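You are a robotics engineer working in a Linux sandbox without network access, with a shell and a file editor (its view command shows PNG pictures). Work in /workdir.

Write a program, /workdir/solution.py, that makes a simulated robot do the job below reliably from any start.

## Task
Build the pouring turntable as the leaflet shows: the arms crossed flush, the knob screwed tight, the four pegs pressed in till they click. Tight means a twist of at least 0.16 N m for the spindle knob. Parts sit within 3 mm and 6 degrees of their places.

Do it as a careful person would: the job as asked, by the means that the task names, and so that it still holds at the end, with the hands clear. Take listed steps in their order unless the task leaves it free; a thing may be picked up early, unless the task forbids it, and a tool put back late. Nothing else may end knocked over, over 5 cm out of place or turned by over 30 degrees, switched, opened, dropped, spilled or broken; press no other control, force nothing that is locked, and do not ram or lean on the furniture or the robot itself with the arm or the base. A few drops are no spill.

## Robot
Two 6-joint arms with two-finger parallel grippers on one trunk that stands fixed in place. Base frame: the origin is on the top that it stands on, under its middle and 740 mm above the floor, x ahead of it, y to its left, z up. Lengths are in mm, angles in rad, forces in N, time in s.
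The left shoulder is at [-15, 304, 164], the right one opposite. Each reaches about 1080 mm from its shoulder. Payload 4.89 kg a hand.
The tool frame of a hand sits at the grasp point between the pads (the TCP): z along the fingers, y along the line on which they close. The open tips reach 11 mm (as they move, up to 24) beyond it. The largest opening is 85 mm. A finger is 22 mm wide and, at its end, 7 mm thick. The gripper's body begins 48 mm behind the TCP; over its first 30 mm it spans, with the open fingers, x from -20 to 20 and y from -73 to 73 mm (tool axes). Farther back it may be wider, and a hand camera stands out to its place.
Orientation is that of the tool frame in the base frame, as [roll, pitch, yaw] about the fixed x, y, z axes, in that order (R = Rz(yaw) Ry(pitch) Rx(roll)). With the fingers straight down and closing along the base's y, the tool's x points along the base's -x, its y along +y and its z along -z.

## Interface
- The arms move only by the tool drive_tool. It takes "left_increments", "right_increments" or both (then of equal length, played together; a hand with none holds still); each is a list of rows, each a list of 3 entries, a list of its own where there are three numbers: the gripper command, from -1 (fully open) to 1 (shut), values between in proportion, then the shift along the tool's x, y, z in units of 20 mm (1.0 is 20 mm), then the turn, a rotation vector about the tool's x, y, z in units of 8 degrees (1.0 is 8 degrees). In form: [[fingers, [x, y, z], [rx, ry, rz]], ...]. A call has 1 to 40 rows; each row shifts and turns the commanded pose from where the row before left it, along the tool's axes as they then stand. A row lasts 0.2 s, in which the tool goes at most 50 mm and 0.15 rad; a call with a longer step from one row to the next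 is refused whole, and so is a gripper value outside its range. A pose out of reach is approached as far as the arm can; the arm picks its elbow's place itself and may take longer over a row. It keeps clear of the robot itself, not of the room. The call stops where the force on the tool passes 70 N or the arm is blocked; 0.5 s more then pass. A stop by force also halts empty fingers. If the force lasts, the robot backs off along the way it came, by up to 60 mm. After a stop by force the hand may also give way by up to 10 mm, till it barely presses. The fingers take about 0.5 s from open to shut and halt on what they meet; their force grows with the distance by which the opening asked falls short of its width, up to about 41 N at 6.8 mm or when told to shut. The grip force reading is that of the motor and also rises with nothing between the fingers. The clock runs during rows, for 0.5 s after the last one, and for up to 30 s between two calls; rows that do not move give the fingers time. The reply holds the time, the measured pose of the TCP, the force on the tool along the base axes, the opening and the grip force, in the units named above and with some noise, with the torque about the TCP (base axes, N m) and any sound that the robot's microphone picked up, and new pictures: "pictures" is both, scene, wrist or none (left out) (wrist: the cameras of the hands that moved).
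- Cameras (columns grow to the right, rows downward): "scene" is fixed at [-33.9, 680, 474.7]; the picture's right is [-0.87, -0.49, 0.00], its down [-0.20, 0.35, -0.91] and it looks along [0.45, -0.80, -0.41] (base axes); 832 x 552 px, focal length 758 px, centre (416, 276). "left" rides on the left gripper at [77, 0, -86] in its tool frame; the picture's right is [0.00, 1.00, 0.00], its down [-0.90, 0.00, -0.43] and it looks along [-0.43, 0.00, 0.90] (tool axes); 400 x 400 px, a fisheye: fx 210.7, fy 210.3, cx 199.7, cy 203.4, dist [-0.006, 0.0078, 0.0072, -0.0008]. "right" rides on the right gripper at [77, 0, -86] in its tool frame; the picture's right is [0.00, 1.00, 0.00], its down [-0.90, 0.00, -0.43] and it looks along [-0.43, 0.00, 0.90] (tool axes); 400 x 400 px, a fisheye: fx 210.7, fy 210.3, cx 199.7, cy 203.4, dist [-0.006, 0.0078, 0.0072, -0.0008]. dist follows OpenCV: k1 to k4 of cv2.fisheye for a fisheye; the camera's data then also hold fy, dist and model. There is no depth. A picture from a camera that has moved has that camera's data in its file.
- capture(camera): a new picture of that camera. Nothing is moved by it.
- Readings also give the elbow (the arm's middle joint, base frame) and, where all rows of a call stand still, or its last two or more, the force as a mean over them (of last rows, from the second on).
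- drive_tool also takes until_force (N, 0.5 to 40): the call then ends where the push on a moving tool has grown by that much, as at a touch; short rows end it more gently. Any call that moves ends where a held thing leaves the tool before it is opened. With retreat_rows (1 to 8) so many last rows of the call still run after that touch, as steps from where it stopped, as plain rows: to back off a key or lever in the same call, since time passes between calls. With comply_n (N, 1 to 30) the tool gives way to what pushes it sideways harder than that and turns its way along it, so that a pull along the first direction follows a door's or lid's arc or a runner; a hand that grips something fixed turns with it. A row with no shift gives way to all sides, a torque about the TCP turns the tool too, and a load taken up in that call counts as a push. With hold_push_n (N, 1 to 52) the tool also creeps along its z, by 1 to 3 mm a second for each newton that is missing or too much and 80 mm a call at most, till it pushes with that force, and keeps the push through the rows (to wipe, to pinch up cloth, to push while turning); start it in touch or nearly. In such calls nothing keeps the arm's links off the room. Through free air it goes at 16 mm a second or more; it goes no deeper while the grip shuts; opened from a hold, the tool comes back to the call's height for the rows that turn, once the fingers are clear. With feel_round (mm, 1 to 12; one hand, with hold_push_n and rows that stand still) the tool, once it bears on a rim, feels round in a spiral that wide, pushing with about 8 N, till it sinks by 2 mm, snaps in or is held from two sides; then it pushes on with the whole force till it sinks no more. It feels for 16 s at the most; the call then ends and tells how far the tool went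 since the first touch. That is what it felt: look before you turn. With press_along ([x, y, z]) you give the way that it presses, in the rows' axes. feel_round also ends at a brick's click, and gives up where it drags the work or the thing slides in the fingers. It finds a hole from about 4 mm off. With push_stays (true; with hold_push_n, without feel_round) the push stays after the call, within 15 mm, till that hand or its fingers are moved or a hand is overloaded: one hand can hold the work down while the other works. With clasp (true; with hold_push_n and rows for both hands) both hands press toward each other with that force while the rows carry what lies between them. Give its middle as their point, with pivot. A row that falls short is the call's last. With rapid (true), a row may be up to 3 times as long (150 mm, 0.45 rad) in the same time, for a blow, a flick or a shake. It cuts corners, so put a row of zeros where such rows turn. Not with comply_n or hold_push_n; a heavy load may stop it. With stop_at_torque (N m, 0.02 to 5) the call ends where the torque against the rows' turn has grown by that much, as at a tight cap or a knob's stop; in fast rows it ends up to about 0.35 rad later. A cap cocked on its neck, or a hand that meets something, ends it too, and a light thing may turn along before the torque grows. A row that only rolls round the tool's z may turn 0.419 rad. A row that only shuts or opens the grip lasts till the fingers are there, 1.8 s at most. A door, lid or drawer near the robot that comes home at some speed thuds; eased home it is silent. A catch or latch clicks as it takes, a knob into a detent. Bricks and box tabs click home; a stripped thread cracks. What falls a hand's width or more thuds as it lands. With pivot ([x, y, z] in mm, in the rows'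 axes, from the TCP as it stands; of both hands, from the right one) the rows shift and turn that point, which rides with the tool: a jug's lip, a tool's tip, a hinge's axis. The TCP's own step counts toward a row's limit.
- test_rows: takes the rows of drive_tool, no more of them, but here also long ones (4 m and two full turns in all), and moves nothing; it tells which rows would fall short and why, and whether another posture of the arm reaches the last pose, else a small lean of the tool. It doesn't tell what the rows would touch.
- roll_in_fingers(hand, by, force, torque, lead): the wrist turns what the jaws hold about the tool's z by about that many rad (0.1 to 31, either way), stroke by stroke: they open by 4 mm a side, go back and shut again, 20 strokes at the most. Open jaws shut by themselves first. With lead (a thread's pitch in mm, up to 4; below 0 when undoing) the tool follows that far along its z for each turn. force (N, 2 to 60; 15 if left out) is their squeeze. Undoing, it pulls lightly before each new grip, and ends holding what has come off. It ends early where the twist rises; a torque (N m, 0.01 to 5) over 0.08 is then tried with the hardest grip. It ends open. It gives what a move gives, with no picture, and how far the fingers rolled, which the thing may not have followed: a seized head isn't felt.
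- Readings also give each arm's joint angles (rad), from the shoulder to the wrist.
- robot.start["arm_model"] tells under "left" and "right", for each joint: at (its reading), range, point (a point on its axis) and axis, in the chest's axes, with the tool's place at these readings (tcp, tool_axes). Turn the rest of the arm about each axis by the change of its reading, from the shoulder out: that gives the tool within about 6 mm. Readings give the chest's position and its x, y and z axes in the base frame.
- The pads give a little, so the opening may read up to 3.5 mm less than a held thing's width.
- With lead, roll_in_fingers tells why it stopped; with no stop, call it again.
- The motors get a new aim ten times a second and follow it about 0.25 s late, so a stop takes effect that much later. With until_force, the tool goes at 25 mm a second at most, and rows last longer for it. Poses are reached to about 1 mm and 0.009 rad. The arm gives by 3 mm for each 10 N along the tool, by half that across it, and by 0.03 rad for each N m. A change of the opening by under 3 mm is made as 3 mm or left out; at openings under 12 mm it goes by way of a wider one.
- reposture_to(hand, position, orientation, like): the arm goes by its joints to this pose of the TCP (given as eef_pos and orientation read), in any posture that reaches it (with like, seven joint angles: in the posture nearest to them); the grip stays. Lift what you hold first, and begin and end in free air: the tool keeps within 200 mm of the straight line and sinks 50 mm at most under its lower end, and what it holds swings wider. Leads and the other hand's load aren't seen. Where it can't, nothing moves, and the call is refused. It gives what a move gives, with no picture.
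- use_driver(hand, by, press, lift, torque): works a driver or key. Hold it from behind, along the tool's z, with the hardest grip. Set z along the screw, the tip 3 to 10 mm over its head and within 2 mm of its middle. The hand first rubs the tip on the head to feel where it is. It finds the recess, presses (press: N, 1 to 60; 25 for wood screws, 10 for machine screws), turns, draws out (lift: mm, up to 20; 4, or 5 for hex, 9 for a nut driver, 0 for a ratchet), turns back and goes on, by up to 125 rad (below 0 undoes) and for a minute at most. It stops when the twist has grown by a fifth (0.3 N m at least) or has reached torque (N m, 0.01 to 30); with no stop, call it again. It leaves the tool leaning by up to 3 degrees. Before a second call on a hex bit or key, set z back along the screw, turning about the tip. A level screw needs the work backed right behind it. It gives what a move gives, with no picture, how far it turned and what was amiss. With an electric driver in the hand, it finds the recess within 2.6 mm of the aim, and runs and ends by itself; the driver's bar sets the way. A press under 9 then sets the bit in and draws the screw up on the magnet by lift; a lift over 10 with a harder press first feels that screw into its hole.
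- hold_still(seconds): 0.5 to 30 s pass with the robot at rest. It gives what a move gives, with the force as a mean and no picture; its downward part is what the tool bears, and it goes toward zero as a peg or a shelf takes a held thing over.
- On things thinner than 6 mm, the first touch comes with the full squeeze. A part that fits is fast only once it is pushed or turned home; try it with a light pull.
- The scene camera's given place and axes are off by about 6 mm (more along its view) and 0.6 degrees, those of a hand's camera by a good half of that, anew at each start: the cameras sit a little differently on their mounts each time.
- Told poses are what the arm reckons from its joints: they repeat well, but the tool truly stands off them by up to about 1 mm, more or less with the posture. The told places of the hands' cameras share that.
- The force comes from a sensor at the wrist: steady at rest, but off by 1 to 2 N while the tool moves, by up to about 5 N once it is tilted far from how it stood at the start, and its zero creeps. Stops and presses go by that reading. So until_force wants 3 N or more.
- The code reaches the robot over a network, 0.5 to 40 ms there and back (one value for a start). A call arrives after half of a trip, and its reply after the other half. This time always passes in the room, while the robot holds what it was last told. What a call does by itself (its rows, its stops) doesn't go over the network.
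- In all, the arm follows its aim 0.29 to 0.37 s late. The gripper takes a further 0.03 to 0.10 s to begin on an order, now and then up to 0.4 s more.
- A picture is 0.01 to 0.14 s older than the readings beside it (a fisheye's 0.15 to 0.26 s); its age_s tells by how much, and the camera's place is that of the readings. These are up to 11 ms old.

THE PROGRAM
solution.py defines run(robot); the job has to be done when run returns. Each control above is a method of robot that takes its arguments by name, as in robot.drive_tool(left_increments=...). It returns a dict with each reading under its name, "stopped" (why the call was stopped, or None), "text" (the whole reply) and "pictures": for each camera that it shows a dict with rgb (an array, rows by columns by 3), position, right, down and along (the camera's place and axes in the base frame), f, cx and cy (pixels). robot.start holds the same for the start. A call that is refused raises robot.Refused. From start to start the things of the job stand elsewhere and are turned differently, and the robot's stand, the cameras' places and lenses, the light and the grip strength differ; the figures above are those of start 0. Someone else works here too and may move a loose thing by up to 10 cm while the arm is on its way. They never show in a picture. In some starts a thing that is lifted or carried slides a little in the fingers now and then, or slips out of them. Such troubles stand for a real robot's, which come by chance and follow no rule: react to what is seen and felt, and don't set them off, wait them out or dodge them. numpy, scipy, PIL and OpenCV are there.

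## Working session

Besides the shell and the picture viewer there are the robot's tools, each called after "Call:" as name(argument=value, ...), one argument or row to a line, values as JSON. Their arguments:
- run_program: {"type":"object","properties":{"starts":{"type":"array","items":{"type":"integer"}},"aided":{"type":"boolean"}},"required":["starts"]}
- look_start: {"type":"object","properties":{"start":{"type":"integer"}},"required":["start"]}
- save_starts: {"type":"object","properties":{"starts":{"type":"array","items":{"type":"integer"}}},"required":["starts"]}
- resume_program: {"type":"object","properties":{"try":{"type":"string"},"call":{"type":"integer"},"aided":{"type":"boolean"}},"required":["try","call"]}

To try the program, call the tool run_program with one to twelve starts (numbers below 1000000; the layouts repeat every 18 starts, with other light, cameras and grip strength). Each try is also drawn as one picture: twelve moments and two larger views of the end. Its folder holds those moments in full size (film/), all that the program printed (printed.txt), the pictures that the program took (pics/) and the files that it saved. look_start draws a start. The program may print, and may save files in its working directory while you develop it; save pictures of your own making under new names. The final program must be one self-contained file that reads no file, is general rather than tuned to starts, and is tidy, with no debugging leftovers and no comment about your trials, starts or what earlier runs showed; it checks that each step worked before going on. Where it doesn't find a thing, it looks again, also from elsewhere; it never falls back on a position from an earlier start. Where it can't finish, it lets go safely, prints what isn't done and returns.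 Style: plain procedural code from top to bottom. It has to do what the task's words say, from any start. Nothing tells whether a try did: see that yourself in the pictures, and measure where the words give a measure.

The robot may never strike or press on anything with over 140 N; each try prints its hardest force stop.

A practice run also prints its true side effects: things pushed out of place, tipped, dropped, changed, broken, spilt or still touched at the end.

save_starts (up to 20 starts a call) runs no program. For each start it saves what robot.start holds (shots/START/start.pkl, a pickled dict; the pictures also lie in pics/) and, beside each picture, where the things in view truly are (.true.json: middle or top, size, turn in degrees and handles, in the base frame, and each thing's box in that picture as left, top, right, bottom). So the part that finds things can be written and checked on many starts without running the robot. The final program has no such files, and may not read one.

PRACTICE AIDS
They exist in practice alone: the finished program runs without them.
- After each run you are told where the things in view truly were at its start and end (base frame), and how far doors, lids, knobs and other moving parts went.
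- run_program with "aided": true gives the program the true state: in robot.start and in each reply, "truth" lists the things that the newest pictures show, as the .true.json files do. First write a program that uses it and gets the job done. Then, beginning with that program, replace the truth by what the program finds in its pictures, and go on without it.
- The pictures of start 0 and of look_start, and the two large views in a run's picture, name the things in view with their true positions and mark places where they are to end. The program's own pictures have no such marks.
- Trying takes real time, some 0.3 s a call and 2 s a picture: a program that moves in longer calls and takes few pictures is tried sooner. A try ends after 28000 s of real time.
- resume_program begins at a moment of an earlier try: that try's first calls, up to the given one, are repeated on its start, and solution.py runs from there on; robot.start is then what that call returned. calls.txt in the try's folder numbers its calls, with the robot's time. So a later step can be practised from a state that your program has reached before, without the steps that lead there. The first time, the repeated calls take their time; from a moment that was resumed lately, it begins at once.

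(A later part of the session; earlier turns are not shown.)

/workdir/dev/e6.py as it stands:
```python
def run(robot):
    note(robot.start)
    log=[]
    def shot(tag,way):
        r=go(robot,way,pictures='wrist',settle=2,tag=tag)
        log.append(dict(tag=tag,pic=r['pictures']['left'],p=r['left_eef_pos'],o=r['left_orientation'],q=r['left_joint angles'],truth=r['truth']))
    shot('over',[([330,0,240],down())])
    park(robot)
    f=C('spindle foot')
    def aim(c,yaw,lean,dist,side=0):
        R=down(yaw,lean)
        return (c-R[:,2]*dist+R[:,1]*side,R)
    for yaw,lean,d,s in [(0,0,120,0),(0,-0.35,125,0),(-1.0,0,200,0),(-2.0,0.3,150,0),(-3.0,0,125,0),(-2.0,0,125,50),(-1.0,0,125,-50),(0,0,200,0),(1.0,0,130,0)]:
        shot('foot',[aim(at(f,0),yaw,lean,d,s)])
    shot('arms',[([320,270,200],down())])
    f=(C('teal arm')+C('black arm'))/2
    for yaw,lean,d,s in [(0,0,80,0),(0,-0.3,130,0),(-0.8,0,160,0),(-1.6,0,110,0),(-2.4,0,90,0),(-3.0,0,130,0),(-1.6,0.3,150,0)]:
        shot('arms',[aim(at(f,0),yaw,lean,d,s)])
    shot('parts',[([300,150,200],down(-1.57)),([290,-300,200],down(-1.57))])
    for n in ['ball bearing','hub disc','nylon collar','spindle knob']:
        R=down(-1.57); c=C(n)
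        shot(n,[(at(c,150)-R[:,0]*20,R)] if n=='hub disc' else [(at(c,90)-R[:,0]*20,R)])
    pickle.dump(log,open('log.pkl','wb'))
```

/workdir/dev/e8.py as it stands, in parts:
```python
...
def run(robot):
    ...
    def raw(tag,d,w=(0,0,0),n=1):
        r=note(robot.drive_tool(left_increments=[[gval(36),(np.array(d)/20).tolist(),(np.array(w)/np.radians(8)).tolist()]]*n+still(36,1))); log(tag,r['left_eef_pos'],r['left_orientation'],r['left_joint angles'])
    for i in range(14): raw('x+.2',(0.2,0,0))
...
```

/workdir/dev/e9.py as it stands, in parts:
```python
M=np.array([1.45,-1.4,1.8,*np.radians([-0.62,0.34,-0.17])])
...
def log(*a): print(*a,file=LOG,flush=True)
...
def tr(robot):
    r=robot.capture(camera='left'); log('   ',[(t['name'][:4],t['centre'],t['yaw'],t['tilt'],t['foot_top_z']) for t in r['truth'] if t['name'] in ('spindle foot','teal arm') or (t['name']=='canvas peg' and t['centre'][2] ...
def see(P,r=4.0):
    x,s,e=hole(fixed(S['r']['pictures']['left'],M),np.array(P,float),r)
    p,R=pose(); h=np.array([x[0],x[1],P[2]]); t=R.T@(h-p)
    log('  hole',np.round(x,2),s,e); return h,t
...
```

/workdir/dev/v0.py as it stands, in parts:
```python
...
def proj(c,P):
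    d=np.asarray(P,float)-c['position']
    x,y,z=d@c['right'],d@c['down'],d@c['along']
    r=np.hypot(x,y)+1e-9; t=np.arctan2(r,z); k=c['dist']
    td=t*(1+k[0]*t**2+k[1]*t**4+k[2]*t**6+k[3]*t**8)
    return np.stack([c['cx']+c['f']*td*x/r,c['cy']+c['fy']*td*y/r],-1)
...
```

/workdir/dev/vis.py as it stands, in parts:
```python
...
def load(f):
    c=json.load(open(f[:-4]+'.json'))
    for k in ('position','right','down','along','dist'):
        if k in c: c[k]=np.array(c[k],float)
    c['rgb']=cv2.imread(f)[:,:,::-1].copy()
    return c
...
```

View /tmp/m.png

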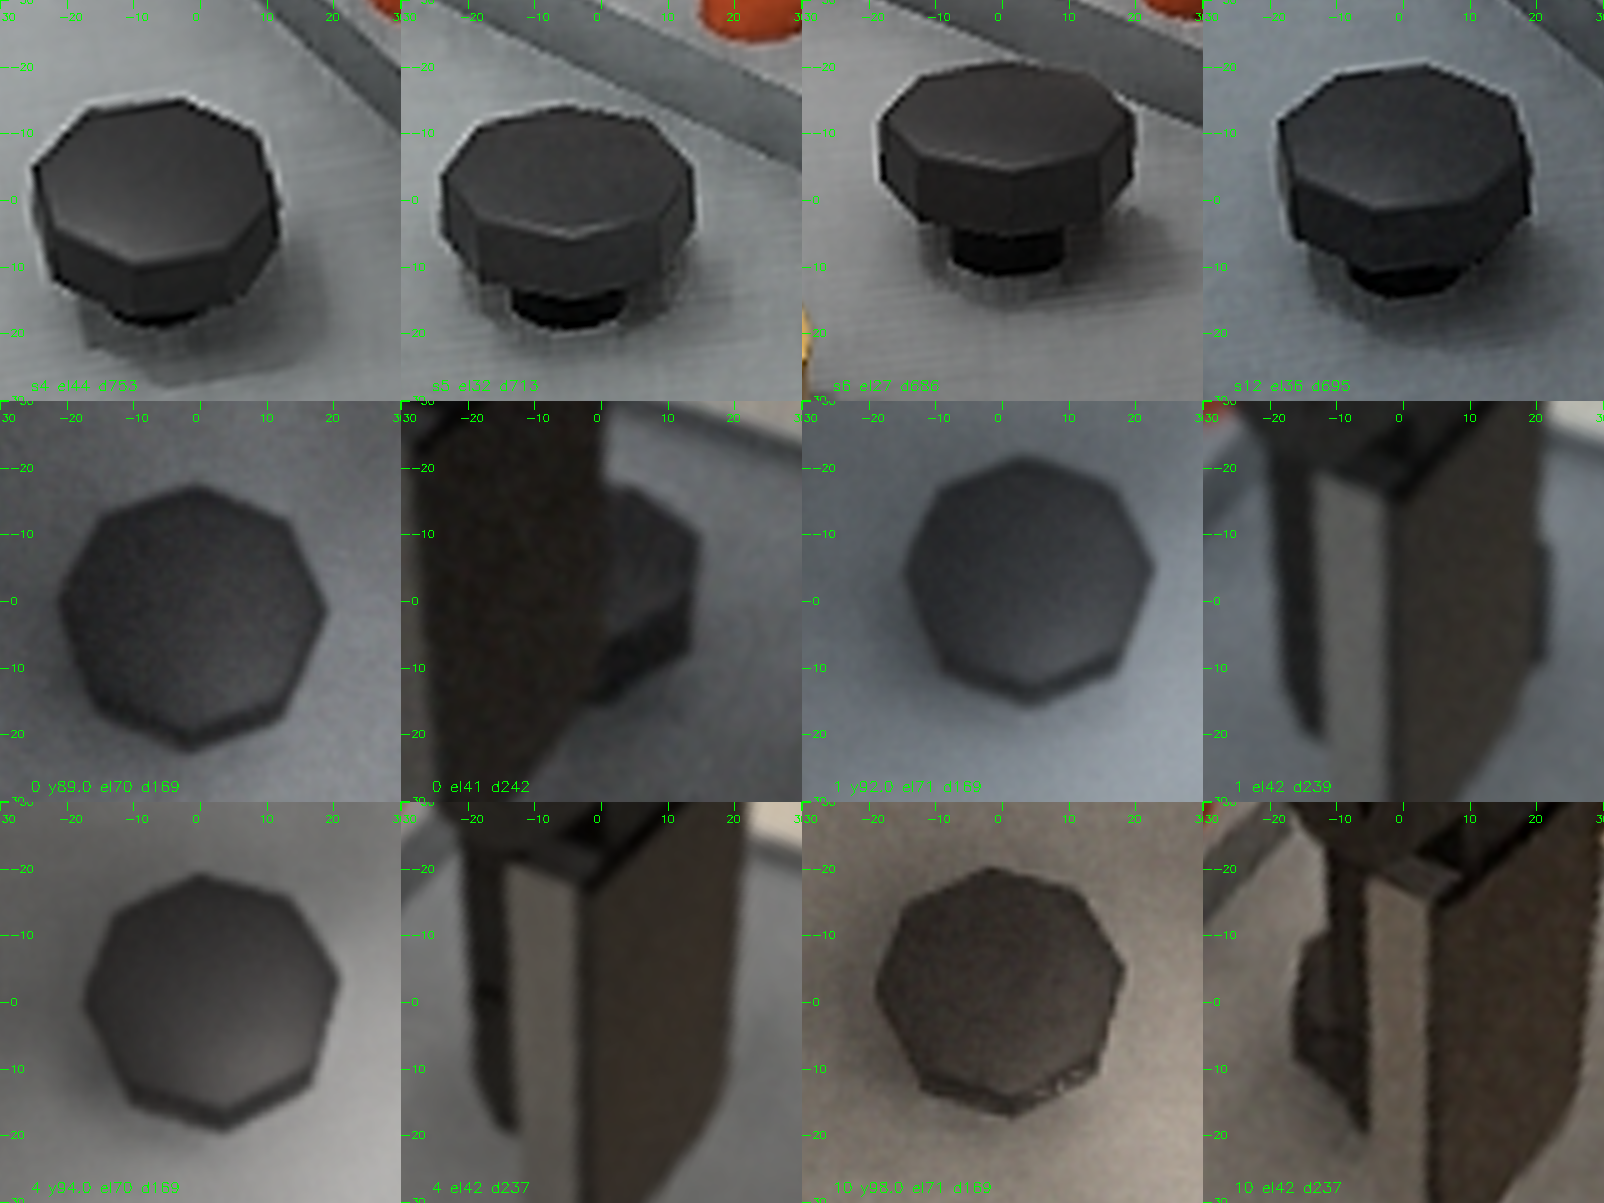

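```bash
mkdir -p /workdir/src; cd /workdir; cat > src/a_head.py <<'E'
"""Builds the pouring turntable with the left arm, guided by that hand's camera.

A place is a 4 x 4 matrix in the base frame, in mm. A part's own frame lies at the middle of its
bounding box, with z up as the part sits in the finished turntable and x along an arm.
"""
import cv2
import numpy as np
from scipy.optimize import least_squares
from scipy.spatial.transform import Rotation

BEARING, HUB, BLACK, TEAL, COLLAR = 'ball bearing', 'hub disc', 'black arm', 'teal arm', 'nylon collar'
FOOT, KNOB, PEG = 'foot', 'knob', 'peg'
ARMS = (BLACK, TEAL)

# The kit. Sizes are along x, y, z; a seat is the height of a part's middle in the turntable.
SIZE = {FOOT: (170, 170, 98), BEARING: (32, 32, 12), HUB: (56, 56, 16), BLACK: (260, 26, 16),
        TEAL: (260, 26, 16), COLLAR: (28, 28, 10), KNOB: (38, 38, 25), PEG: (18, 18, 34)}
SEAT = {BEARING: 40, HUB: 54, BLACK: 70, TEAL: 70, COLLAR: 83, KNOB: 101, PEG: 84}
SPINDLE_TOP = 98
ARM_TOP = 78
PEG_CIRCLE = 112
TRAY_FLOOR = 4
RACK_TOP = 18

# Round bodies as (radius, z) of their rims, and the circles on a part's top as (x, radius).
RIMS = {FOOT: [(84.7, -49), (84.7, -38.5), (83.2, -37)], BEARING: [(16, -6), (16, 6)],
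        HUB: [(28, -8), (28, 8)], COLLAR: [(14, -5), (14, 5)], KNOB: [(18.1, 0.5), (18.1, 11.5)],
        PEG: [(9, -5), (9, 16), (8, 17)]}
CIRCLES = {BEARING: [(0, 16), (0, 13.2), (0, 9), (0, 6.3)], HUB: [(0, 6.3)], COLLAR: [(0, 14), (0, 6.3)],
           BLACK: [(-PEG_CIRCLE, 4.15), (PEG_CIRCLE, 4.15)],
           TEAL: [(-PEG_CIRCLE, 4.15), (0, 6.3), (PEG_CIRCLE, 4.15)]}

state = {'reading': None, 'mount': np.zeros(6), 'white': None}


# ---------------------------------------------------------------- geometry

def place(position=(0, 0, 0), turn=(0, 0, 0)):
    matrix = np.eye(4)
    matrix[:3, :3] = Rotation.from_rotvec(np.array(turn, float)).as_matrix()
    matrix[:3, 3] = position
    return matrix


def apply(matrix, points):
    return np.asarray(points, float) @ matrix[:3, :3].T + matrix[:3, 3]


def inverse(matrix):
    return np.linalg.inv(matrix)


def shifted(matrix, shift):
    return place(shift) @ matrix


def heading(matrix):
    return np.arctan2(matrix[1, 0], matrix[0, 0])


def tilt(matrix):
    return np.arccos(np.clip(matrix[2, 2], -1, 1))


def circle(x, radius, z, count):
    angle = np.arange(count) * 2 * np.pi / count
    return np.stack([x + radius * np.cos(angle), radius * np.sin(angle), np.full(count, float(z))], 1)


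def tool_place(reading, hand='left'):
    matrix = place(reading[hand + '_eef_pos'])
    matrix[:3, :3] = Rotation.from_euler('xyz', reading[hand + '_orientation']).as_matrix()
    return matrix


E
cat > src/b_vision.py <<'E'
# ---------------------------------------------------------------- pictures

def make_view(reading):
    """What is needed of a reply's hand picture: its camera, the tool, colours and gradients."""
    picture = reading['pictures']['left']
    told = place(picture['position'])
    axes = np.array([picture['right'], picture['down'], picture['along']], float).T
    told[:3, :3] = Rotation.from_matrix(axes).as_matrix()
    rgb = cv2.GaussianBlur(np.asarray(picture['rgb'], np.float32), (0, 0), 0.6)
    if state['white'] is None:
        pixels = rgb[20:230, 60:340].reshape(-1, 3)
        state['white'] = np.median(pixels[pixels.sum(1) >= np.median(pixels.sum(1))], 0)
    slopes = [cv2.Scharr(rgb, -1, dx, 1 - dx, scale=1 / 32) for dx in (1, 0)]
    return {'told': told, 'lens': picture, 'rgb': rgb, 'slopes': slopes, 'tool': tool_place(reading),
            'gap': reading['left_finger_gap']}


def camera_place(view, mount=None):
    mount = state['mount'] if mount is None else mount
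    return view['told'] @ place(mount[:3], mount[3:])


def project(view, points, mount=None):
    local = apply(inverse(camera_place(view, mount)), points)
    lens = view['lens']
    off_axis = np.hypot(local[..., 0], local[..., 1]) + 1e-9
    angle = np.arctan2(off_axis, local[..., 2])
    bent = angle * (1 + sum(k * angle ** (2 * i + 2) for i, k in enumerate(lens['dist'])))
    return local[..., :2] * (bent / off_axis)[..., None] * [lens['f'], lens['fy']] + [lens['cx'], lens['cy']]


def in_sight(view, points):
    """Which points lie in the picture and not behind the gripper."""
    pixels = project(view, points)
    inside = (np.abs(pixels - 200).max(-1) < 195) & (np.linalg.norm(pixels - 200, axis=-1) < 212)
    to_tool = inverse(view['tool'])
    eye, local = apply(to_tool, camera_place(view)[:3, 3]), apply(to_tool, points)
    run = np.maximum(eye[0] - local[..., 0], 1e-6)
    for face in (12, 0, -12):
        share = (eye[0] - face) / run
        y, z = (eye[i] + share * (local[..., i] - eye[i]) for i in (1, 2))
        finger = (np.abs(y) > view['gap'] / 2 - 1.5) & (np.abs(y) < view['gap'] / 2 + 45 - z)
        inside &= ~((share < 1.02) & (z < finger_reach(view['gap']) + 2) & (finger | (z < -25)))
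    return inside


def finger_reach(opening):
    """How far the fingertips stand out beyond the TCP."""
    return np.interp(opening, [20, 40, 56, 70, 85], [24, 22.5, 20, 16.5, 11.5])


def sample(image, pixels):
    flat = pixels.reshape(-1, pixels.shape[-2], 2).astype(np.float32)
    return cv2.remap(image, flat, None, cv2.INTER_CUBIC).reshape(*pixels.shape[:-1], 3)


def likeness(name, rgb):
    """How much a colour, taken against the table's, is that of the part: 0 to 1."""
    logs = np.log(np.maximum(rgb, 4) / state['white'])
    red, blue, light = logs[..., 0] - logs[..., 1], logs[..., 2] - logs[..., 1], logs.mean(-1)

    def ramp(value, none, full):
        return np.clip((value - none) / (full - none), 0, 1)

    grey = ramp(np.hypot(red + 0.03, blue - 0.05), 0.3, 0.18)
    if name == FOOT:
        return ramp(blue, 0.12, 0.2) * ramp(light, -0.25, -0.5) * ramp(red, -0.5, -0.3)
    if name == TEAL:
        return ramp(red, -0.25, -0.45) * ramp(blue, 0.35, 0.22)
    if name == HUB:
        return ramp(blue, -0.25, -0.45) * ramp(red, 0.6, 0.45) * ramp(red, 0, 0.1)
    if name == PEG:
        return ramp(red, 0.35, 0.55) * ramp(blue, -0.1, -0.25)
    if name == BEARING:
        return ramp(red, 0.08, 0.3) * ramp(blue + 0.3 * red, -0.15, -0.02)
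    if name == COLLAR:
        return grey * ramp(light, -1.0, 0.2)
    return grey * ramp(light, -0.4, -1.2)


def top_view(view, name, middle, half, step):
    """The part's likeness over a level square about middle, and that square's points."""
    ticks = np.arange(-half, half + step / 2, step)
    points = np.stack(np.broadcast_arrays(ticks[None, :], ticks[:, None], 0.0), -1) + middle
    seen = in_sight(view, points)
    return likeness(name, sample(view['rgb'], project(view, points))) * seen, seen, points


def candidates(view, name, middle, half):
    """The likeliest places of an upright part at middle's height, within half of middle."""
    length, width, _ = SIZE[name]
    step = 3 if width > 60 or name in ARMS else 1.5
    border = int((length / 2 + 12) / step)
    image, seen, points = top_view(view, name, middle, half + border * step, step)
    image, seen = image.astype(np.float32), seen.astype(np.float32)
    y, x = np.mgrid[-border:border + 1, -border:border + 1] * step
    yaws = np.radians(np.arange(-90, 90, 3)) if name in ARMS else [0.0]
    scores = []
    for yaw in yaws:
        along, across = x * np.cos(yaw) + y * np.sin(yaw), y * np.cos(yaw) - x * np.sin(yaw)
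        if name in ARMS:
            outside = np.maximum(np.abs(along) - length / 2, np.abs(across) - width / 2)
        else:
            outside = np.hypot(x, y) - width / 2
        body = (outside < -1) & ((np.hypot(x, y) > 7) | (name not in (BEARING, COLLAR)))
        zones = [body, (outside > 3) & (outside < 11)]
        if name == COLLAR:
            zones[1] = zones[1] + 12.0 * (np.hypot(x, y) < 4.5)
        means = []
        for zone in zones:
            kernel = (zone / zone.sum()).astype(np.float32)
            means.append(cv2.filter2D(image, -1, kernel) / np.maximum(cv2.filter2D(seen, -1, kernel), 0.6))
        scores.append((means[0] - means[1])[border:-border, border:-border])
    best, which = np.max(scores, 0), np.argmax(scores, 0)
    peaks = np.argwhere((best >= cv2.dilate(best, np.ones((9, 9)))) & (best > 0.08))
    peaks = sorted(map(tuple, peaks), key=lambda peak: -best[peak])[:6]
    return [place(points[border:, border:][peak], (0, 0, yaws[which[peak]])) for peak in peaks]


# ---------------------------------------------------------------- fitting a part's edges

def edge_points(name, eye):
    """Points on the edges that show from eye, and the edges' directions, in the part's frame."""
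    half = np.array(SIZE[name]) / 2
    if name in ARMS:
        corners = np.array([(x, y, z) for x in (-1, 1) for y in (-1, 1) for z in (-1, 1)]) * half
    else:
        corners = np.vstack([circle(0, radius, z, 72) for radius, z in RIMS[name]])
    look = corners.mean(0) - eye
    side = np.linalg.svd(look[None])[2][1:]
    flat = (corners - eye) @ side.T / ((corners - eye) @ look)[:, None]
    loop = corners[cv2.convexHull((flat * 1e5).astype(np.float32), returnPoints=False).ravel()]
    steps = np.roll(loop, -1, 0) - loop
    ends = np.cumsum(np.linalg.norm(steps, axis=1))
    count = 120 if half[0] > 60 else 56
    stations = (np.arange(count) + 0.5) * ends[-1] / count
    index = np.searchsorted(ends, stations)
    directions = [steps[index] / np.linalg.norm(steps[index], axis=1)[:, None]]
    points = [loop[index] + steps[index] - directions[0] * (ends[index] - stations)[:, None]]
    if name in (BEARING, COLLAR):
        points, directions = [points[0][::3]], [directions[0][::3]]
    for x, radius in CIRCLES.get(name, []) if abs(eye[2]) > half[2] + 0.2 * np.hypot(*eye[:2]) else []:
        points.append(circle(x, radius, np.sign(eye[2]) * half[2], 24))
        directions.append(np.cross([0, 0, 1], circle(0, 1, 0, 24)))
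    return np.vstack(points), np.vstack(directions)


def visible_edges(view, name, where):
    """The edge points in sight, their pixels and the edges' normals in the picture."""
    points, directions = edge_points(name, apply(inverse(where), camera_place(view)[:3, 3]))
    keep = in_sight(view, apply(where, points))
    points, directions = points[keep], directions[keep]
    pixels = project(view, apply(where, points))
    along = project(view, apply(where, points + 0.1 * directions)) - pixels
    return points, pixels, along[:, ::-1] * [1, -1] / (np.linalg.norm(along, axis=1)[:, None] + 1e-9)


def edge_strength(view, pixels, normals):
    """The colour's slope across the edges, less that along them, at rows of pixels for each."""
    right, down = (sample(slope, pixels) for slope in view['slopes'])
    x, y = normals[:, None, :1], normals[:, None, 1:]
    return np.linalg.norm(right * x + down * y, axis=-1), np.linalg.norm(right * y - down * x, axis=-1)


def match_edges(view, name, where, reach, search=0):
    """Pairs the edge points with the picture's edges within reach, after the best common shift."""
    points, pixels, normals = visible_edges(view, name, where)
    if len(points) < 12:
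        return points[:0], pixels[:0], normals[:0], np.zeros(0, bool)
    if search:
        shifts = np.mgrid[-search:search + 1, -search:search + 1].reshape(2, -1).T
        across, along = edge_strength(view, pixels[:, None] + shifts, normals)
        score = (np.maximum(across - along, 0) / (across + 8)).mean(0)
        pixels = pixels + shifts[np.argmax(score - 0.002 * np.linalg.norm(shifts, axis=1))]
    offsets = np.arange(-reach - 0.25, reach + 0.3, 0.25)
    across, along = edge_strength(view, pixels[:, None] + offsets[:, None] * normals[:, None], normals)
    peak = (across[:, 1:-1] >= across[:, :-2]) & (across[:, 1:-1] > across[:, 2:])
    merit = peak * across[:, 1:-1] / (across[:, 1:-1] + 8) * np.exp(-0.3 * (offsets[1:-1] / reach) ** 2)
    rows, best = np.arange(len(points)), merit.argmax(1) + 1
    before, top, after = (across[rows, best + i] for i in (-1, 0, 1))
    offset = offsets[best] + 0.125 * np.clip((before - after) / (before - 2 * top + after - 1e-9), -1, 1)
    clear = peak[rows, best - 1] & (top > 3) & (top > 1.3 * along[rows, best])
    return points, pixels + offset[:, None] * normals, normals, clear


def edge_errors(view, where, match, mount=None):
    points, pixels, normals, _ = match
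    return ((project(view, apply(where, points), mount) - pixels) * normals).sum(1)


def fit(name, guess, views, slack, search=5):
    """The place near guess that best explains the edges, and the share of them that it explains.

    slack tells how far the place may shift along and turn about its own axes.
    """
    slack, change, where = np.array(slack, float), np.zeros(6), guess
    free = slack > 0

    def moved(values):
        change[free] = values * slack[free]
        return guess @ place(change[:3], change[3:])

    def errors(values):
        found = np.concatenate([edge_errors(view, moved(values), match)[match[3]]
                                for view, match in zip(views, matches)])
        softened = np.sign(found) * scale * np.sqrt(np.log1p((found / scale) ** 2))
        return np.concatenate([softened / (0.08 * np.sqrt(len(found))), values])

    values = np.zeros(free.sum())
    for reach, scale, shift in ((2.5, 1.5, search), (2.0, 0.6, 0), (1.25, 0.35, 0)):
        matches = [match_edges(view, name, where, reach, shift) for view in views]
        if sum(match[3].sum() for match in matches) < 12:
            return guess, 0.0
        values = least_squares(errors, values, diff_step=None, max_nfev=25, xtol=1e-4, ftol=1e-4).x
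        where = moved(values)
    good = [match[3] & (np.abs(edge_errors(view, where, match)) < 0.8) for view, match in zip(views, matches)]
    return where, float(np.concatenate(good).mean())


def coloured(view, name, where):
    """The mean likeness over the part's upper face."""
    length, width, height = SIZE[name]
    if name in ARMS:
        points = np.linspace([-100, 0, height / 2], [100, 0, height / 2], 20)
    else:
        radius, z = RIMS[name][-1]
        points = circle(0, 0.7 * radius, z, 20)
    points = apply(where, points)
    points = points[in_sight(view, points)]
    return float(likeness(name, sample(view['rgb'], project(view, points))).mean()) if len(points) > 3 else 0.0


def calibrate(views, foot):
    """Finds how the hand camera sits on its mount from views of the foot's rim; gives the foot."""
    scale = np.array([3, 3, 5, 0.01, 0.01, 0.01, 10, 10])

    def errors(values):
        mount, where = values[:6] * scale[:6], shifted(foot, [*values[6:] * scale[6:], 0])
        found = [edge_errors(view, where, match, mount)[match[3]] for view, match in zip(views, matches)]
        return np.concatenate(found + [0.3 * values])

    values, where = np.zeros(8), foot
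    for reach, search in ((3, 10), (2.5, 0), (1.5, 0)):
        matches = [match_edges(view, FOOT, where, reach, search) for view in views]
        result = least_squares(errors, values, loss='soft_l1', f_scale=0.3)
        values = result.x
        state['mount'], where = values[:6] * scale[:6], shifted(foot, [*values[6:] * scale[6:], 0])
    return where, float(np.median(np.abs(result.fun)))


E
cat > dev/t0.py <<'E'
import pickle,sys,time,json,glob
exec(open('/workdir/src/a_head.py').read()+open('/workdir/src/b_vision.py').read())
np.set_printoptions(suppress=True,precision=2,linewidth=220)
NAMES={'spindle foot':FOOT,'spindle knob':KNOB,'canvas peg':PEG}
def V(l,gap=85): return make_view({'pictures':{'left':l['pic']},'left_eef_pos':l['p'],'left_orientation':l['o'],'left_finger_gap':gap})
def VF(f,gap):
    c=json.load(open(f[:-4]+'.json')); c['rgb']=cv2.imread(f)[:,:,::-1].copy()
    A=Rotation.from_matrix(np.array([c['right'],c['down'],c['along']]).T).as_matrix(); M=np.array([[0,1,0],[-0.9026,0,-0.4305],[-0.4305,0,0.9026]]).T
    R=A@M.T; p=np.array(c['position'])-R@np.array([77,0,-86.])
    return make_view({'pictures':{'left':c},'left_eef_pos':p,'left_orientation':Rotation.from_matrix(R).as_euler('xyz'),'left_finger_gap':gap})
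def draw(view,items,sc=3,crop=None,text=''):
    im=cv2.resize(np.asarray(view['lens']['rgb'])[:,:,::-1],None,fx=sc,fy=sc,interpolation=cv2.INTER_CUBIC)
    for n,w in items:
        m=match_edges(view,n,w,1.25); e=edge_errors(view,w,m); px=project(view,apply(w,m[0]))
        for u,ok in zip(px,m[3]&(abs(e)<0.8)): cv2.circle(im,tuple(np.round((u+0.5)*sc-0.5).astype(int).tolist()),1,(0,255,0) if ok else (255,0,255),-1)
    if crop is not None:
        x,y,h=[int(v) for v in crop]; x=min(max(x,h),400-h); y=min(max(y,h),400-h); im=im[(y-h)*sc:(y+h)*sc,(x-h)*sc:(x+h)*sc].copy()
    cv2.putText(im,text,(4,14),0,0.45,(0,255,255)); return im
def sheet(f,ims,cols):
    ims=list(ims)
    while len(ims)%cols: ims.append(ims[0]*0)
    cv2.imwrite(f,np.vstack([np.hstack(ims[i:i+cols]) for i in range(0,len(ims),cols)]))
E
cat > /tmp/a.py <<'E'
exec(open('/workdir/dev/t0.py').read())
for k in (0,1,4,10,12,17):
    L=pickle.load(open(f'runs/009_start{k}/log.pkl','rb')); state['white']=None; state['mount']=np.zeros(6)
    vs=[V(l) for l in L]; t0=time.time()
    c=candidates(vs[0],FOOT,[300,0,12],220); foot=place([*c[0][:2,3],49])
    foot,err=calibrate(vs[1:10],foot); T={NAMES.get(t['name'],t['name']):t for t in L[0]['truth']}
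    print(k,'foot',len(c),foot[:2,3]-T[FOOT]['centre'][:2],round(err,2),state['mount'][:3],np.degrees(state['mount'][3:]),round(time.time()-t0,1))
    for n,i,mid in [(BEARING,18,[290,-300]),(HUB,18,[290,-300]),(COLLAR,18,[290,-300]),(KNOB,18,[290,-300]),(PEG,18,[290,-300]),(BLACK,10,[300,280]),(TEAL,10,[300,280])]:
        h=SIZE[n][2]; z=24 if n==PEG else 4+h/2; t0=time.time(); out=[]
        tr=np.array([t['centre'] for t in L[i]['truth'] if NAMES.get(t['name'],t['name'])==n])
        for c in candidates(vs[i],n,[*mid,z+(h/2-2 if n!=PEG else 8)],220):
            c[2,3]=z; w,q=fit(n,c,[vs[i]],[6,6,0,0,0,0.05*(n in ARMS)]); d=w[:3,3]-tr; d=d[np.linalg.norm(d,axis=1).argmin()]
            out.append(f'{d[:2]} q{q:.2f} c{coloured(vs[i],n,w):.2f}')
        print('   ',n,round(time.time()-t0,1),' | '.join(out))
E
python3 /tmp/a.py
```

```text
0 foot 5 [-0.71  0.37] 0.11 [-2.29  1.2   5.69] [-0.46 -0.08 -0.02] 0.2
    ball bearing 0.1 [-0.17 -0.47] q0.92 c1.00 | [150.85 -91.08] q0.26 c0.54 | [153.22 -36.31] q0.23 c0.55 | [150.95  16.33] q0.27 c0.30 | [ 152.22 -148.61] q0.32 c0.64 | [  31.11 -230.74] q0.19 c0.00
    hub disc 0.1 [-1.1  -0.51] q0.91 c1.00
    nylon collar 0.1 [-0.43  0.33] q0.96 c0.94 | [ 165.5 -239. ] q0.00 c0.68 | [ -43.61 -230.  ] q0.31 c0.54 | [ -94.29 -145.33] q0.34 c0.19 | [240.5 157. ] q0.00 c0.68 | [-130.49  -82.78] q0.24 c0.44
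    knob 0.1 [-1.05  0.65] q0.68 c0.96 | [ 93.   292.36] q0.52 c0.42 | [-142.42  -12.25] q0.42 c0.96 | [-193.29   15.16] q0.29 c0.94 | [127.84 -24.52] q0.29 c0.04 | [140.  -38.5] q0.00 c0.45
    peg 0.1 [-0.97  0.02] q0.86 c1.00 | [-1.06  0.14] q0.82 c1.00 | [-0.79  0.55] q0.82 c1.00 | [-0.8   0.62] q0.82 c1.00 | [-148.48  -21.02] q0.32 c0.00 | [-148.43  -21.04] q0.32 c0.00
    black arm 0.7 [-1.24  0.39] q0.90 c0.86 | [-195.17  175.22] q0.33 c0.94 | [-214.78  101.79] q0.26 c0.91 | [117.62 -92.99] q0.37 c0.37 | [-135.87  226.31] q0.32 c0.19 | [  67.93 -107.13] q0.63 c0.23
    teal arm 0.7 [-0.93  0.03] q0.96 c1.00 | [ 112.68 -123.01] q0.34 c0.11 | [122.17  91.86] q0.30 c0.09
1 foot 1 [-0.44  0.05] 0.11 [ 2.43 -1.94 -4.13] [-0.27  0.19  0.  ] 0.2
    ball bearing 0.1 [ 0.9  -1.35] q0.83 c1.00 | [ 157.56 -132.66] q0.27 c0.47 | [151.9   29.92] q0.39 c0.47 | [151.27 -77.04] q0.27 c0.26 | [151.44 -76.83] q0.25 c0.26 | [151.41 -26.3 ] q0.29 c0.40
    hub disc 0.1 [ 0.09 -0.52] q0.93 c1.00
    nylon collar 0.1 [ 0.36 -0.74] q0.94 c1.00 | [ -84.27 -235.84] q0.36 c0.68 | [ 194. -298.] q0.00 c0.73 | [ 185. -316.] q0.00 c0.73 | [ -43. -301.] q0.00 c0.65 | [ -50.5 -325. ] q0.00 c0.62
    knob 0.1 [-0.4  -0.28] q0.88 c0.82 | [-220.36  -93.42] q0.32 c1.00 | [ 159.  -137.5] q0.00 c0.35 | [189.5  130.34] q0.32 c0.36 | [-180.  -155.5] q0.00 c0.92 | [ 156. -112.] q0.00 c0.25
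    peg 0.1 [-0.56 -1.31] q0.70 c1.00 | [-0.14 -1.03] q0.80 c1.00 | [-0.06 -1.06] q0.91 c1.00 | [ 0.37 -0.81] q0.77 c1.00
    black arm 0.8 [-0.54  0.01] q0.96 c0.89 | [-212.85  -28.25] q0.26 c0.88 | [-194.75   33.07] q0.17 c0.57 | [-191.87   48.37] q0.14 c0.55 | [109.72 -16.86] q0.51 c0.60 | [-97.37  14.87] q0.42 c0.71
    teal arm 0.8 [-0.91 -0.34] q0.81 c1.00 | [ 121.51 -128.42] q0.20 c0.09 | [141.99  87.83] q0.32 c0.10 | [136.82  52.03] q0.37 c0.14 | [174.41  74.78] q0.28 c0.09
4 foot 1 [1.24 0.48] 0.09 [ 2.27 -1.14 -0.6 ] [-0.57  0.05  0.35] 0.2
    ball bearing 0.1 [2.24 0.65] q0.94 c1.00 | [ 161.24 -125.68] q0.33 c0.16 | [157.07 -71.76] q0.29 c0.35 | [152.98  37.18] q0.36 c0.36 | [153.12  37.08] q0.35 c0.36 | [153.12 -15.54] q0.31 c0.25
    hub disc 0.1 [1.26 0.75] q0.95 c1.00
    nylon collar 0.1 [1.56 0.21] q0.94 c0.97 | [ 141. -314.] q0.00 c0.71 | [ 141. -269.] q0.00 c0.60 | [190.94  42.21] q0.21 c0.60 | [ 153.  -297.5] q0.00 c0.71 | [ -57.59 -263.59] q0.36 c0.59
    knob 0.1 [1.17 1.54] q0.89 c0.82 | [201.14 139.44] q0.30 c0.75 | [214.77 170.96] q0.42 c1.00 | [-176.94 -101.13] q0.27 c1.00 | [-174.53 -112.38] q0.34 c1.00 | [-213.11  -69.05] q0.29 c0.92
    peg 0.1 [1.09 0.16] q0.84 c1.00 | [1.38 0.08] q0.88 c1.00 | [ 1.64 -0.48] q0.86 c1.00 | [0.7  0.59] q0.79 c1.00 | [-144.79  -33.14] q0.20 c0.00 | [-144.79  -33.16] q0.20 c0.00
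    black arm 0.8 [73.39 15.68] q0.53 c0.84 | [1.64 0.33] q0.96 c0.80 | [-212.28  -10.23] q0.32 c0.88 | [-188.25   60.11] q0.22 c0.52 | [-181.06   90.6 ] q0.21 c0.57 | [-195.38   32.33] q0.19 c0.61
    teal arm 0.8 [0.82 0.85] q0.96 c1.00 | [116.48  96.21] q0.35 c0.27 | [197.78 -35.26] q0.13 c0.07 | [111.71 117.77] q0.28 c0.25 | [111.52 117.62] q0.28 c0.26 | [112.41 130.09] q0.28 c0.12
10 foot 6 [-1.26 -1.09] 0.11 [-1.99  0.93 -5.29] [-0.   -0.01  0.22] 0.2
    ball bearing 0.1 [-0.78 -0.65] q0.98 c1.00 | [ 170.94 -116.46] q0.36 c0.38 | [163.64 -62.82] q0.35 c0.43 | [149.12  44.42] q0.34 c0.25 | [148.35  44.31] q0.32 c0.35 | [156.23  -9.01] q0.34 c0.47
    hub disc 0.1 [-0.98  0.62] q0.96 c1.00
    nylon collar 0.1 [-0.8  -0.29] q1.00 c0.99 | [ 141. -297.] q0.00 c0.80 | [ 151.5 -280.5] q0.00 c0.79 | [ -42.33 -246.8 ] q0.39 c0.61 | [ 150.39 -188.62] q0.26 c0.74 | [ -80.67 -186.82] q0.22 c0.61
    knob 0.1 [-2.08  0.26] q0.98 c0.87 | [-167.62  -86.58] q0.55 c0.99 | [-173.66  -77.21] q0.42 c0.97 | [-207.07  -53.06] q0.41 c0.88 | [ 122.87 -123.72] q0.44 c1.00 | [ 69.08 234.02] q0.35 c0.51
    peg 0.1 [-1.62 -1.43] q0.79 c1.00 | [-1.61 -1.43] q0.79 c1.00 | [-0.87 -1.24] q0.91 c1.00 | [-2.46 -0.49] q0.77 c1.00 | [-2.05 -0.74] q0.86 c1.00 | [-143.14  -44.05] q0.30 c0.00
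    black arm 0.8 [-0.87 -0.78] q0.88 c0.89 | [-231.35   26.95] q0.27 c0.83 | [-199.06  122.03] q0.26 c0.55 | [-206.95   93.77] q0.25 c0.48 | [-216.33   62.1 ] q0.32 c0.64 | [ 104.07 -257.14] q0.18 c0.65
    teal arm 0.8 [-1.61 -0.43] q0.91 c1.00 | [-1.58 -0.43] q0.91 c1.00 | [132.33   0.56] q0.60 c0.67 | [132.36   0.62] q0.61 c0.67 | [125.04 -72.79] q0.36 c0.17 | [122.77 120.71] q0.41 c0.00
12 foot 6 [1.23 0.51] 0.13 [-1.45 -3.03 -0.03] [-0.37 -0.02  0.11] 0.2
    ball bearing 0.1 [ 1.12 -0.72] q0.97 c1.00 | [152.65 -87.78] q0.29 c0.22 | [155.89 -34.6 ] q0.27 c0.41 | [153.01  21.74] q0.29 c0.52 | [154.3   22.79] q0.25 c0.35 | [ 156.45 -144.02] q0.32 c0.51
    hub disc 0.1 [ 1.44 -0.46] q0.96 c1.00
    nylon collar 0.1 [ 0.59 -0.16] q1.00 c0.92 | [226.77  70.32] q0.30 c0.40 | [ 152.  -265.5] q0.00 c0.64 | [ 138.5 -162. ] q0.00 c0.52 | [ -45.28 -251.57] q0.39 c0.50 | [ 138.5 -232.5] q0.00 c0.56
    knob 0.1 [1.46 1.1 ] q0.98 c0.97 | [235.72 159.02] q0.32 c0.71 | [-198.11   -6.6 ] q0.29 c0.96 | [-145.72  -21.51] q0.23 c0.79 | [ 91.   -32.12] q0.39 c0.44 | [-140.51  -36.94] q0.25 c0.85
    peg 0.1 [ 0.57 -0.4 ] q0.91 c1.00 | [ 0.81 -0.05] q0.96 c1.00 | [ 1.36 -0.72] q0.86 c1.00 | [1.44 0.21] q0.89 c1.00 | [-146.54   24.52] q0.32 c0.00 | [-146.51   24.54] q0.32 c0.00
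    black arm 0.8 [ 2.04 -1.07] q0.89 c0.81 | [-211.02   41.36] q0.26 c0.87 | [-183.11  143.85] q0.26 c0.58 | [-190.07  114.43] q0.30 c0.57 | [-193.74  100.32] q0.23 c0.62 | [-197.98   81.67] q0.29 c0.68
    teal arm 0.7 [ 0.69 -0.16] q0.83 c1.00 | [-135.16   20.3 ] q0.32 c0.56 | [132.23 -66.91] q0.14 c0.27 | [ 128.56 -130.32] q0.31 c0.12
17 foot 1 [-1.53  0.08] 0.11 [ 1.65 -2.67 -0.83] [-0.38  0.19  0.02] 0.2
    ball bearing 0.1 [-1.39 -0.74] q0.87 c1.00 | [162.14 -69.82] q0.31 c0.53 | [156.16 -15.78] q0.33 c0.61 | [150.29  37.48] q0.33 c0.55 | [ 167.74 -128.41] q0.27 c0.24 | [  24.71 -255.58] q0.29 c0.00
    hub disc 0.1 [-1.06 -0.53] q0.86 c1.00
    nylon collar 0.1 [-0.96 -1.03] q1.00 c0.98 | [ -49.1  -267.01] q0.37 c0.64 | [ 148. -275.] q0.00 c0.81 | [222.58  63.39] q0.25 c0.46 | [ 137.5 -174.5] q0.00 c0.67 | [221.5 142. ] q0.00 c0.71
    knob 0.1 [-1.25  0.04] q0.88 c0.93 | [222.66 151.17] q0.27 c0.75 | [-173.37  -56.46] q0.42 c1.00 | [-173.38  -56.62] q0.40 c1.00 | [-213.   -23.9] q0.27 c0.95 | [ -7.29 246.73] q0.35 c0.43
    peg 0.1 [-0.9  -0.92] q0.75 c1.00 | [-1.77 -0.23] q0.84 c1.00 | [-1.31 -0.44] q0.75 c1.00 | [-1.63 -0.2 ] q0.95 c1.00 | [-148.48  -41.32] q0.21 c0.00 | [-149.    -40.91] q0.20 c0.00
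    black arm 0.7 [-1.42  0.24] q0.93 c0.87 | [-231.64   56.12] q0.31 c0.90 | [-202.25  154.81] q0.32 c0.58 | [-219.6    89.33] q0.28 c0.65 | [-207.74  133.07] q0.25 c0.61 | [  7.44 -51.79] q0.23 c0.33
    teal arm 0.8 [-0.77  0.37] q0.80 c1.00 | [119.28 -82.18] q0.26 c0.18 | [  98.51 -119.38] q0.21 c0.08 | [133.94 -62.69] q0.14 c0.25 | [109.89 103.39] q0.24 c0.07 | [ 137.5  -116.27] q0.37 c0.17
```

```bash
cd /workdir; python3 - <<'E'
import re
s=open('src/b_vision.py').read()
s=s.replace("corners = np.vstack([circle(0, radius, z, 72) for radius, z in RIMS[name]])","corners = np.vstack([circle(0, radius, z, 8 if name == KNOB else 72) for radius, z in RIMS[name]])")
open('src/b_vision.py','w').write(s)
s=open('src/a_head.py').read()
s=s.replace("KNOB: [(18.1, 0.5), (18.1, 11.5)]","KNOB: [(19, 0.5), (19, 11.5)]")
open('src/a_head.py','w').write(s)
E
cat > /tmp/a.py <<'E'
exec(open('/workdir/dev/t0.py').read())
P='runs/006_start6/pics/%03d_left.png'; Q='runs/007_start6/pics/%03d_left.png'; R='runs/008_start6/pics/%03d_left.png'
v=VF(P%1,85); foot,e=calibrate([VF(P%i,85) for i in (4,5,6,8,9,11,12)],place((284,13,49))); print(foot[:3,3],e,state['mount'][:3],np.degrees(state['mount'][3:]))
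ims=[]
def T(f,gap,n,p,yaw=0,hand=False,h=60):
    v=VF(f,gap); g=place(p,(0,0,np.radians(yaw)))
    if hand: g=v['tool']@place(p,(0,np.pi,0))
    best=max((fit(n,g@place(turn=(0,0,a)),[v],[3,3,0,0,0,0.1*(n in ARMS+(KNOB,))]) for a in ([0,.26,.52] if n==KNOB else [0])),key=lambda r:r[1])
    w,q=best; w2,q2=fit(n,w,[v],[3,3,3,0.1,0.1,0.1*(n in ARMS+(KNOB,))],0)
    l=inverse(v['tool'])@w; d=inverse(w)@w2
    print(f[-12:],n,w[:3,3],'tool',l[:3,3],f'q{q:.2f} free',d[:3,3],np.degrees(Rotation.from_matrix(d[:3,:3]).as_rotvec()),f'q{q2:.2f} c{coloured(v,n,w):.2f}')
    ims.append(draw(v,[(n,w)],240//h,[*project(v,w[:3,3]),h],f'{f[-12:-9]} {q:.2f}'))
    if n in CIRCLES and n not in ARMS:
        m=match_edges(v,n,w,1.5); e=edge_errors(v,w,m); r=np.hypot(*m[0][:,:2].T); px=project(v,apply(w,m[0])); out=project(v,apply(w,m[0]*np.stack([1+1/r,1+1/r,1+0*r],1)))-px; k=(out*m[2]).sum(1)
        print('      ',{rr:round(float(np.median((-e/k)[(abs(r-rr)<.05)&m[3]&(m[0][:,2]>0)])),2) for _,rr in CIRCLES[n]})
T(P%15,56,BEARING,(231,-241,10),h=40);T(P%17,56,BEARING,(231,-241,10),h=40);T(P%19,31,BEARING,(0,0,20),hand=True,h=40);T(P%21,31,BEARING,(0,0,20),hand=True,h=40)
T(P%26,80,HUB,(259,-337,12));T(P%30,54,HUB,(0,0,14.5),hand=True)
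T(P%61,52,COLLAR,(304,-224,9),h=40);T(P%65,27,COLLAR,(0,0,21),hand=True,h=40)
T(Q%75,60,KNOB,(336,-319,16.5),h=40);T(Q%76,60,KNOB,(336,-319,16.5),h=40);T(Q%78,37,KNOB,(0,0,22.5),hand=True,h=40);T(Q%93,50,KNOB,(284,13,101),h=40)
T(R%97,36,PEG,(373,-188,24),h=30);T(R%98,36,PEG,(373,-188,24),h=30);T(R%101,18,PEG,(0,0,23),hand=True,h=30);T(R%124,18,PEG,(0,0,23),hand=True,h=30)
sheet('/tmp/m.png',ims,4)
E
python3 /tmp/a.py
```

```text
[285.34  12.51  49.  ] 0.10194157611362695 [ 2.35 -1.16  1.34] [-0.59  0.16 -0.31]
015_left.png ball bearing [ 231.85 -240.52   10.  ] tool [ 0.83  0.41 59.99] q0.92 free [-0.04 -0.49 -0.89] [-0.06 -0.    0.  ] q0.94 c1.00
       {16: -0.09, 13.2: 0.03, 9: -0.16, 6.3: -0.23}
017_left.png ball bearing [ 231.68 -240.91   10.  ] tool [ 0.5   0.16 20.5 ] q0.94 free [-0.02 -0.24 -0.37] [ 0.33 -0.09  0.  ] q0.93 c1.00
       {16: -0.12, 13.2: 0.15, 9: -0.12, 6.3: -0.18}
019_left.png ball bearing [283.87  13.83 129.17] tool [ 0.87 -0.1  20.  ] q0.90 free [ 0.74  0.01 -1.  ] [0.27 0.34 0.  ] q0.92 c1.00
       {16: -0.31, 13.2: 0.01, 9: -0.2, 6.3: -0.13}
021_left.png ball bearing [284.21  13.9  106.84] tool [ 0.8  -0.11 20.  ] q0.92 free [ 1.04 -0.   -1.42] [0.07 0.02 0.  ] q0.97 c1.00
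       {16: -0.39, 13.2: 0.01, 9: -0.2, 6.3: -0.17}
026_left.png hub disc [ 259.12 -337.22   12.  ] tool [-0.4  -0.48 57.45] q0.93 free [-0.04 -0.64 -1.19] [-0.01 -0.34  0.  ] q0.96 c1.00
       {6.3: -0.18}
030_left.png hub disc [284.32  13.17 131.13] tool [-0.42 -0.17 14.5 ] q0.92 free [ 0.03 -0.   -0.1 ] [ 0.12  0.81 -0.  ] q0.91 c1.00
       {6.3: -0.14}
061_left.png nylon collar [ 304.93 -223.99    9.  ] tool [ 0.91  0.44 61.66] q0.96 free [ 0.02 -0.47 -0.92] [ 0.56 -0.62  0.  ] q0.94 c0.71
       {14: -0.1, 6.3: -0.31}
065_left.png nylon collar [284.11  14.43 127.83] tool [ 1.45 -0.03 21.  ] q0.80 free [ 0.72 -0.04 -0.97] [ 0.46  0.76 -0.  ] q0.81 c0.35
       {14: -0.13, 6.3: -0.21}
075_left.png knob [ 337.33 -318.44   16.5 ] tool [ 0.42 -0.85 59.47] q0.71 free [-0.46 -1.66 -3.42] [ 0.93 -0.95 -2.92] q0.95 c0.97
076_left.png knob [ 336.64 -317.32   16.5 ] tool [ 1.54 -1.06 22.86] q0.41 free [-0.25 -2.84 -3.26] [ 0.43 -0.8   0.38] q0.91 c1.00
078_left.png knob [282.69  13.8  136.17] tool [ 1.89 -0.99 22.5 ] q0.52 free [ 3.65  0.25 -4.11] [1.71 0.35 3.39] q0.82 c0.98
093_left.png knob [284.73  13.57 101.  ] tool [-0.47  0.55 69.45] q0.59 free [ 0.31 -2.03 -3.39] [-7.57 -2.45 -3.19] q0.79 c0.87
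097_left.png peg [ 373.28 -187.33   24.  ] tool [ 2.09  0.9  60.62] q0.88 free [ 0.15 -0.72 -1.49] [-2.96 -0.83  0.  ] q1.00 c1.00
098_left.png peg [ 373.03 -187.16   24.  ] tool [ 2.24  0.94 22.61] q0.71 free [ 0.38 -1.78 -3.19] [-0.77  0.2   0.  ] q1.00 c1.00
101_left.png peg [283.77 -97.1  119.47] tool [ 2.71  0.49 23.  ] q0.62 free [ 2.27 -0.55 -2.51] [-0.45 -2.34  0.  ] q0.81 c1.00
124_left.png peg [394.51  11.85 120.33] tool [ 1.77 -0.8  23.  ] q0.72 free [ 1.53  0.41 -1.82] [-2.16 -2.38 -0.  ] q0.88 c1.00
```

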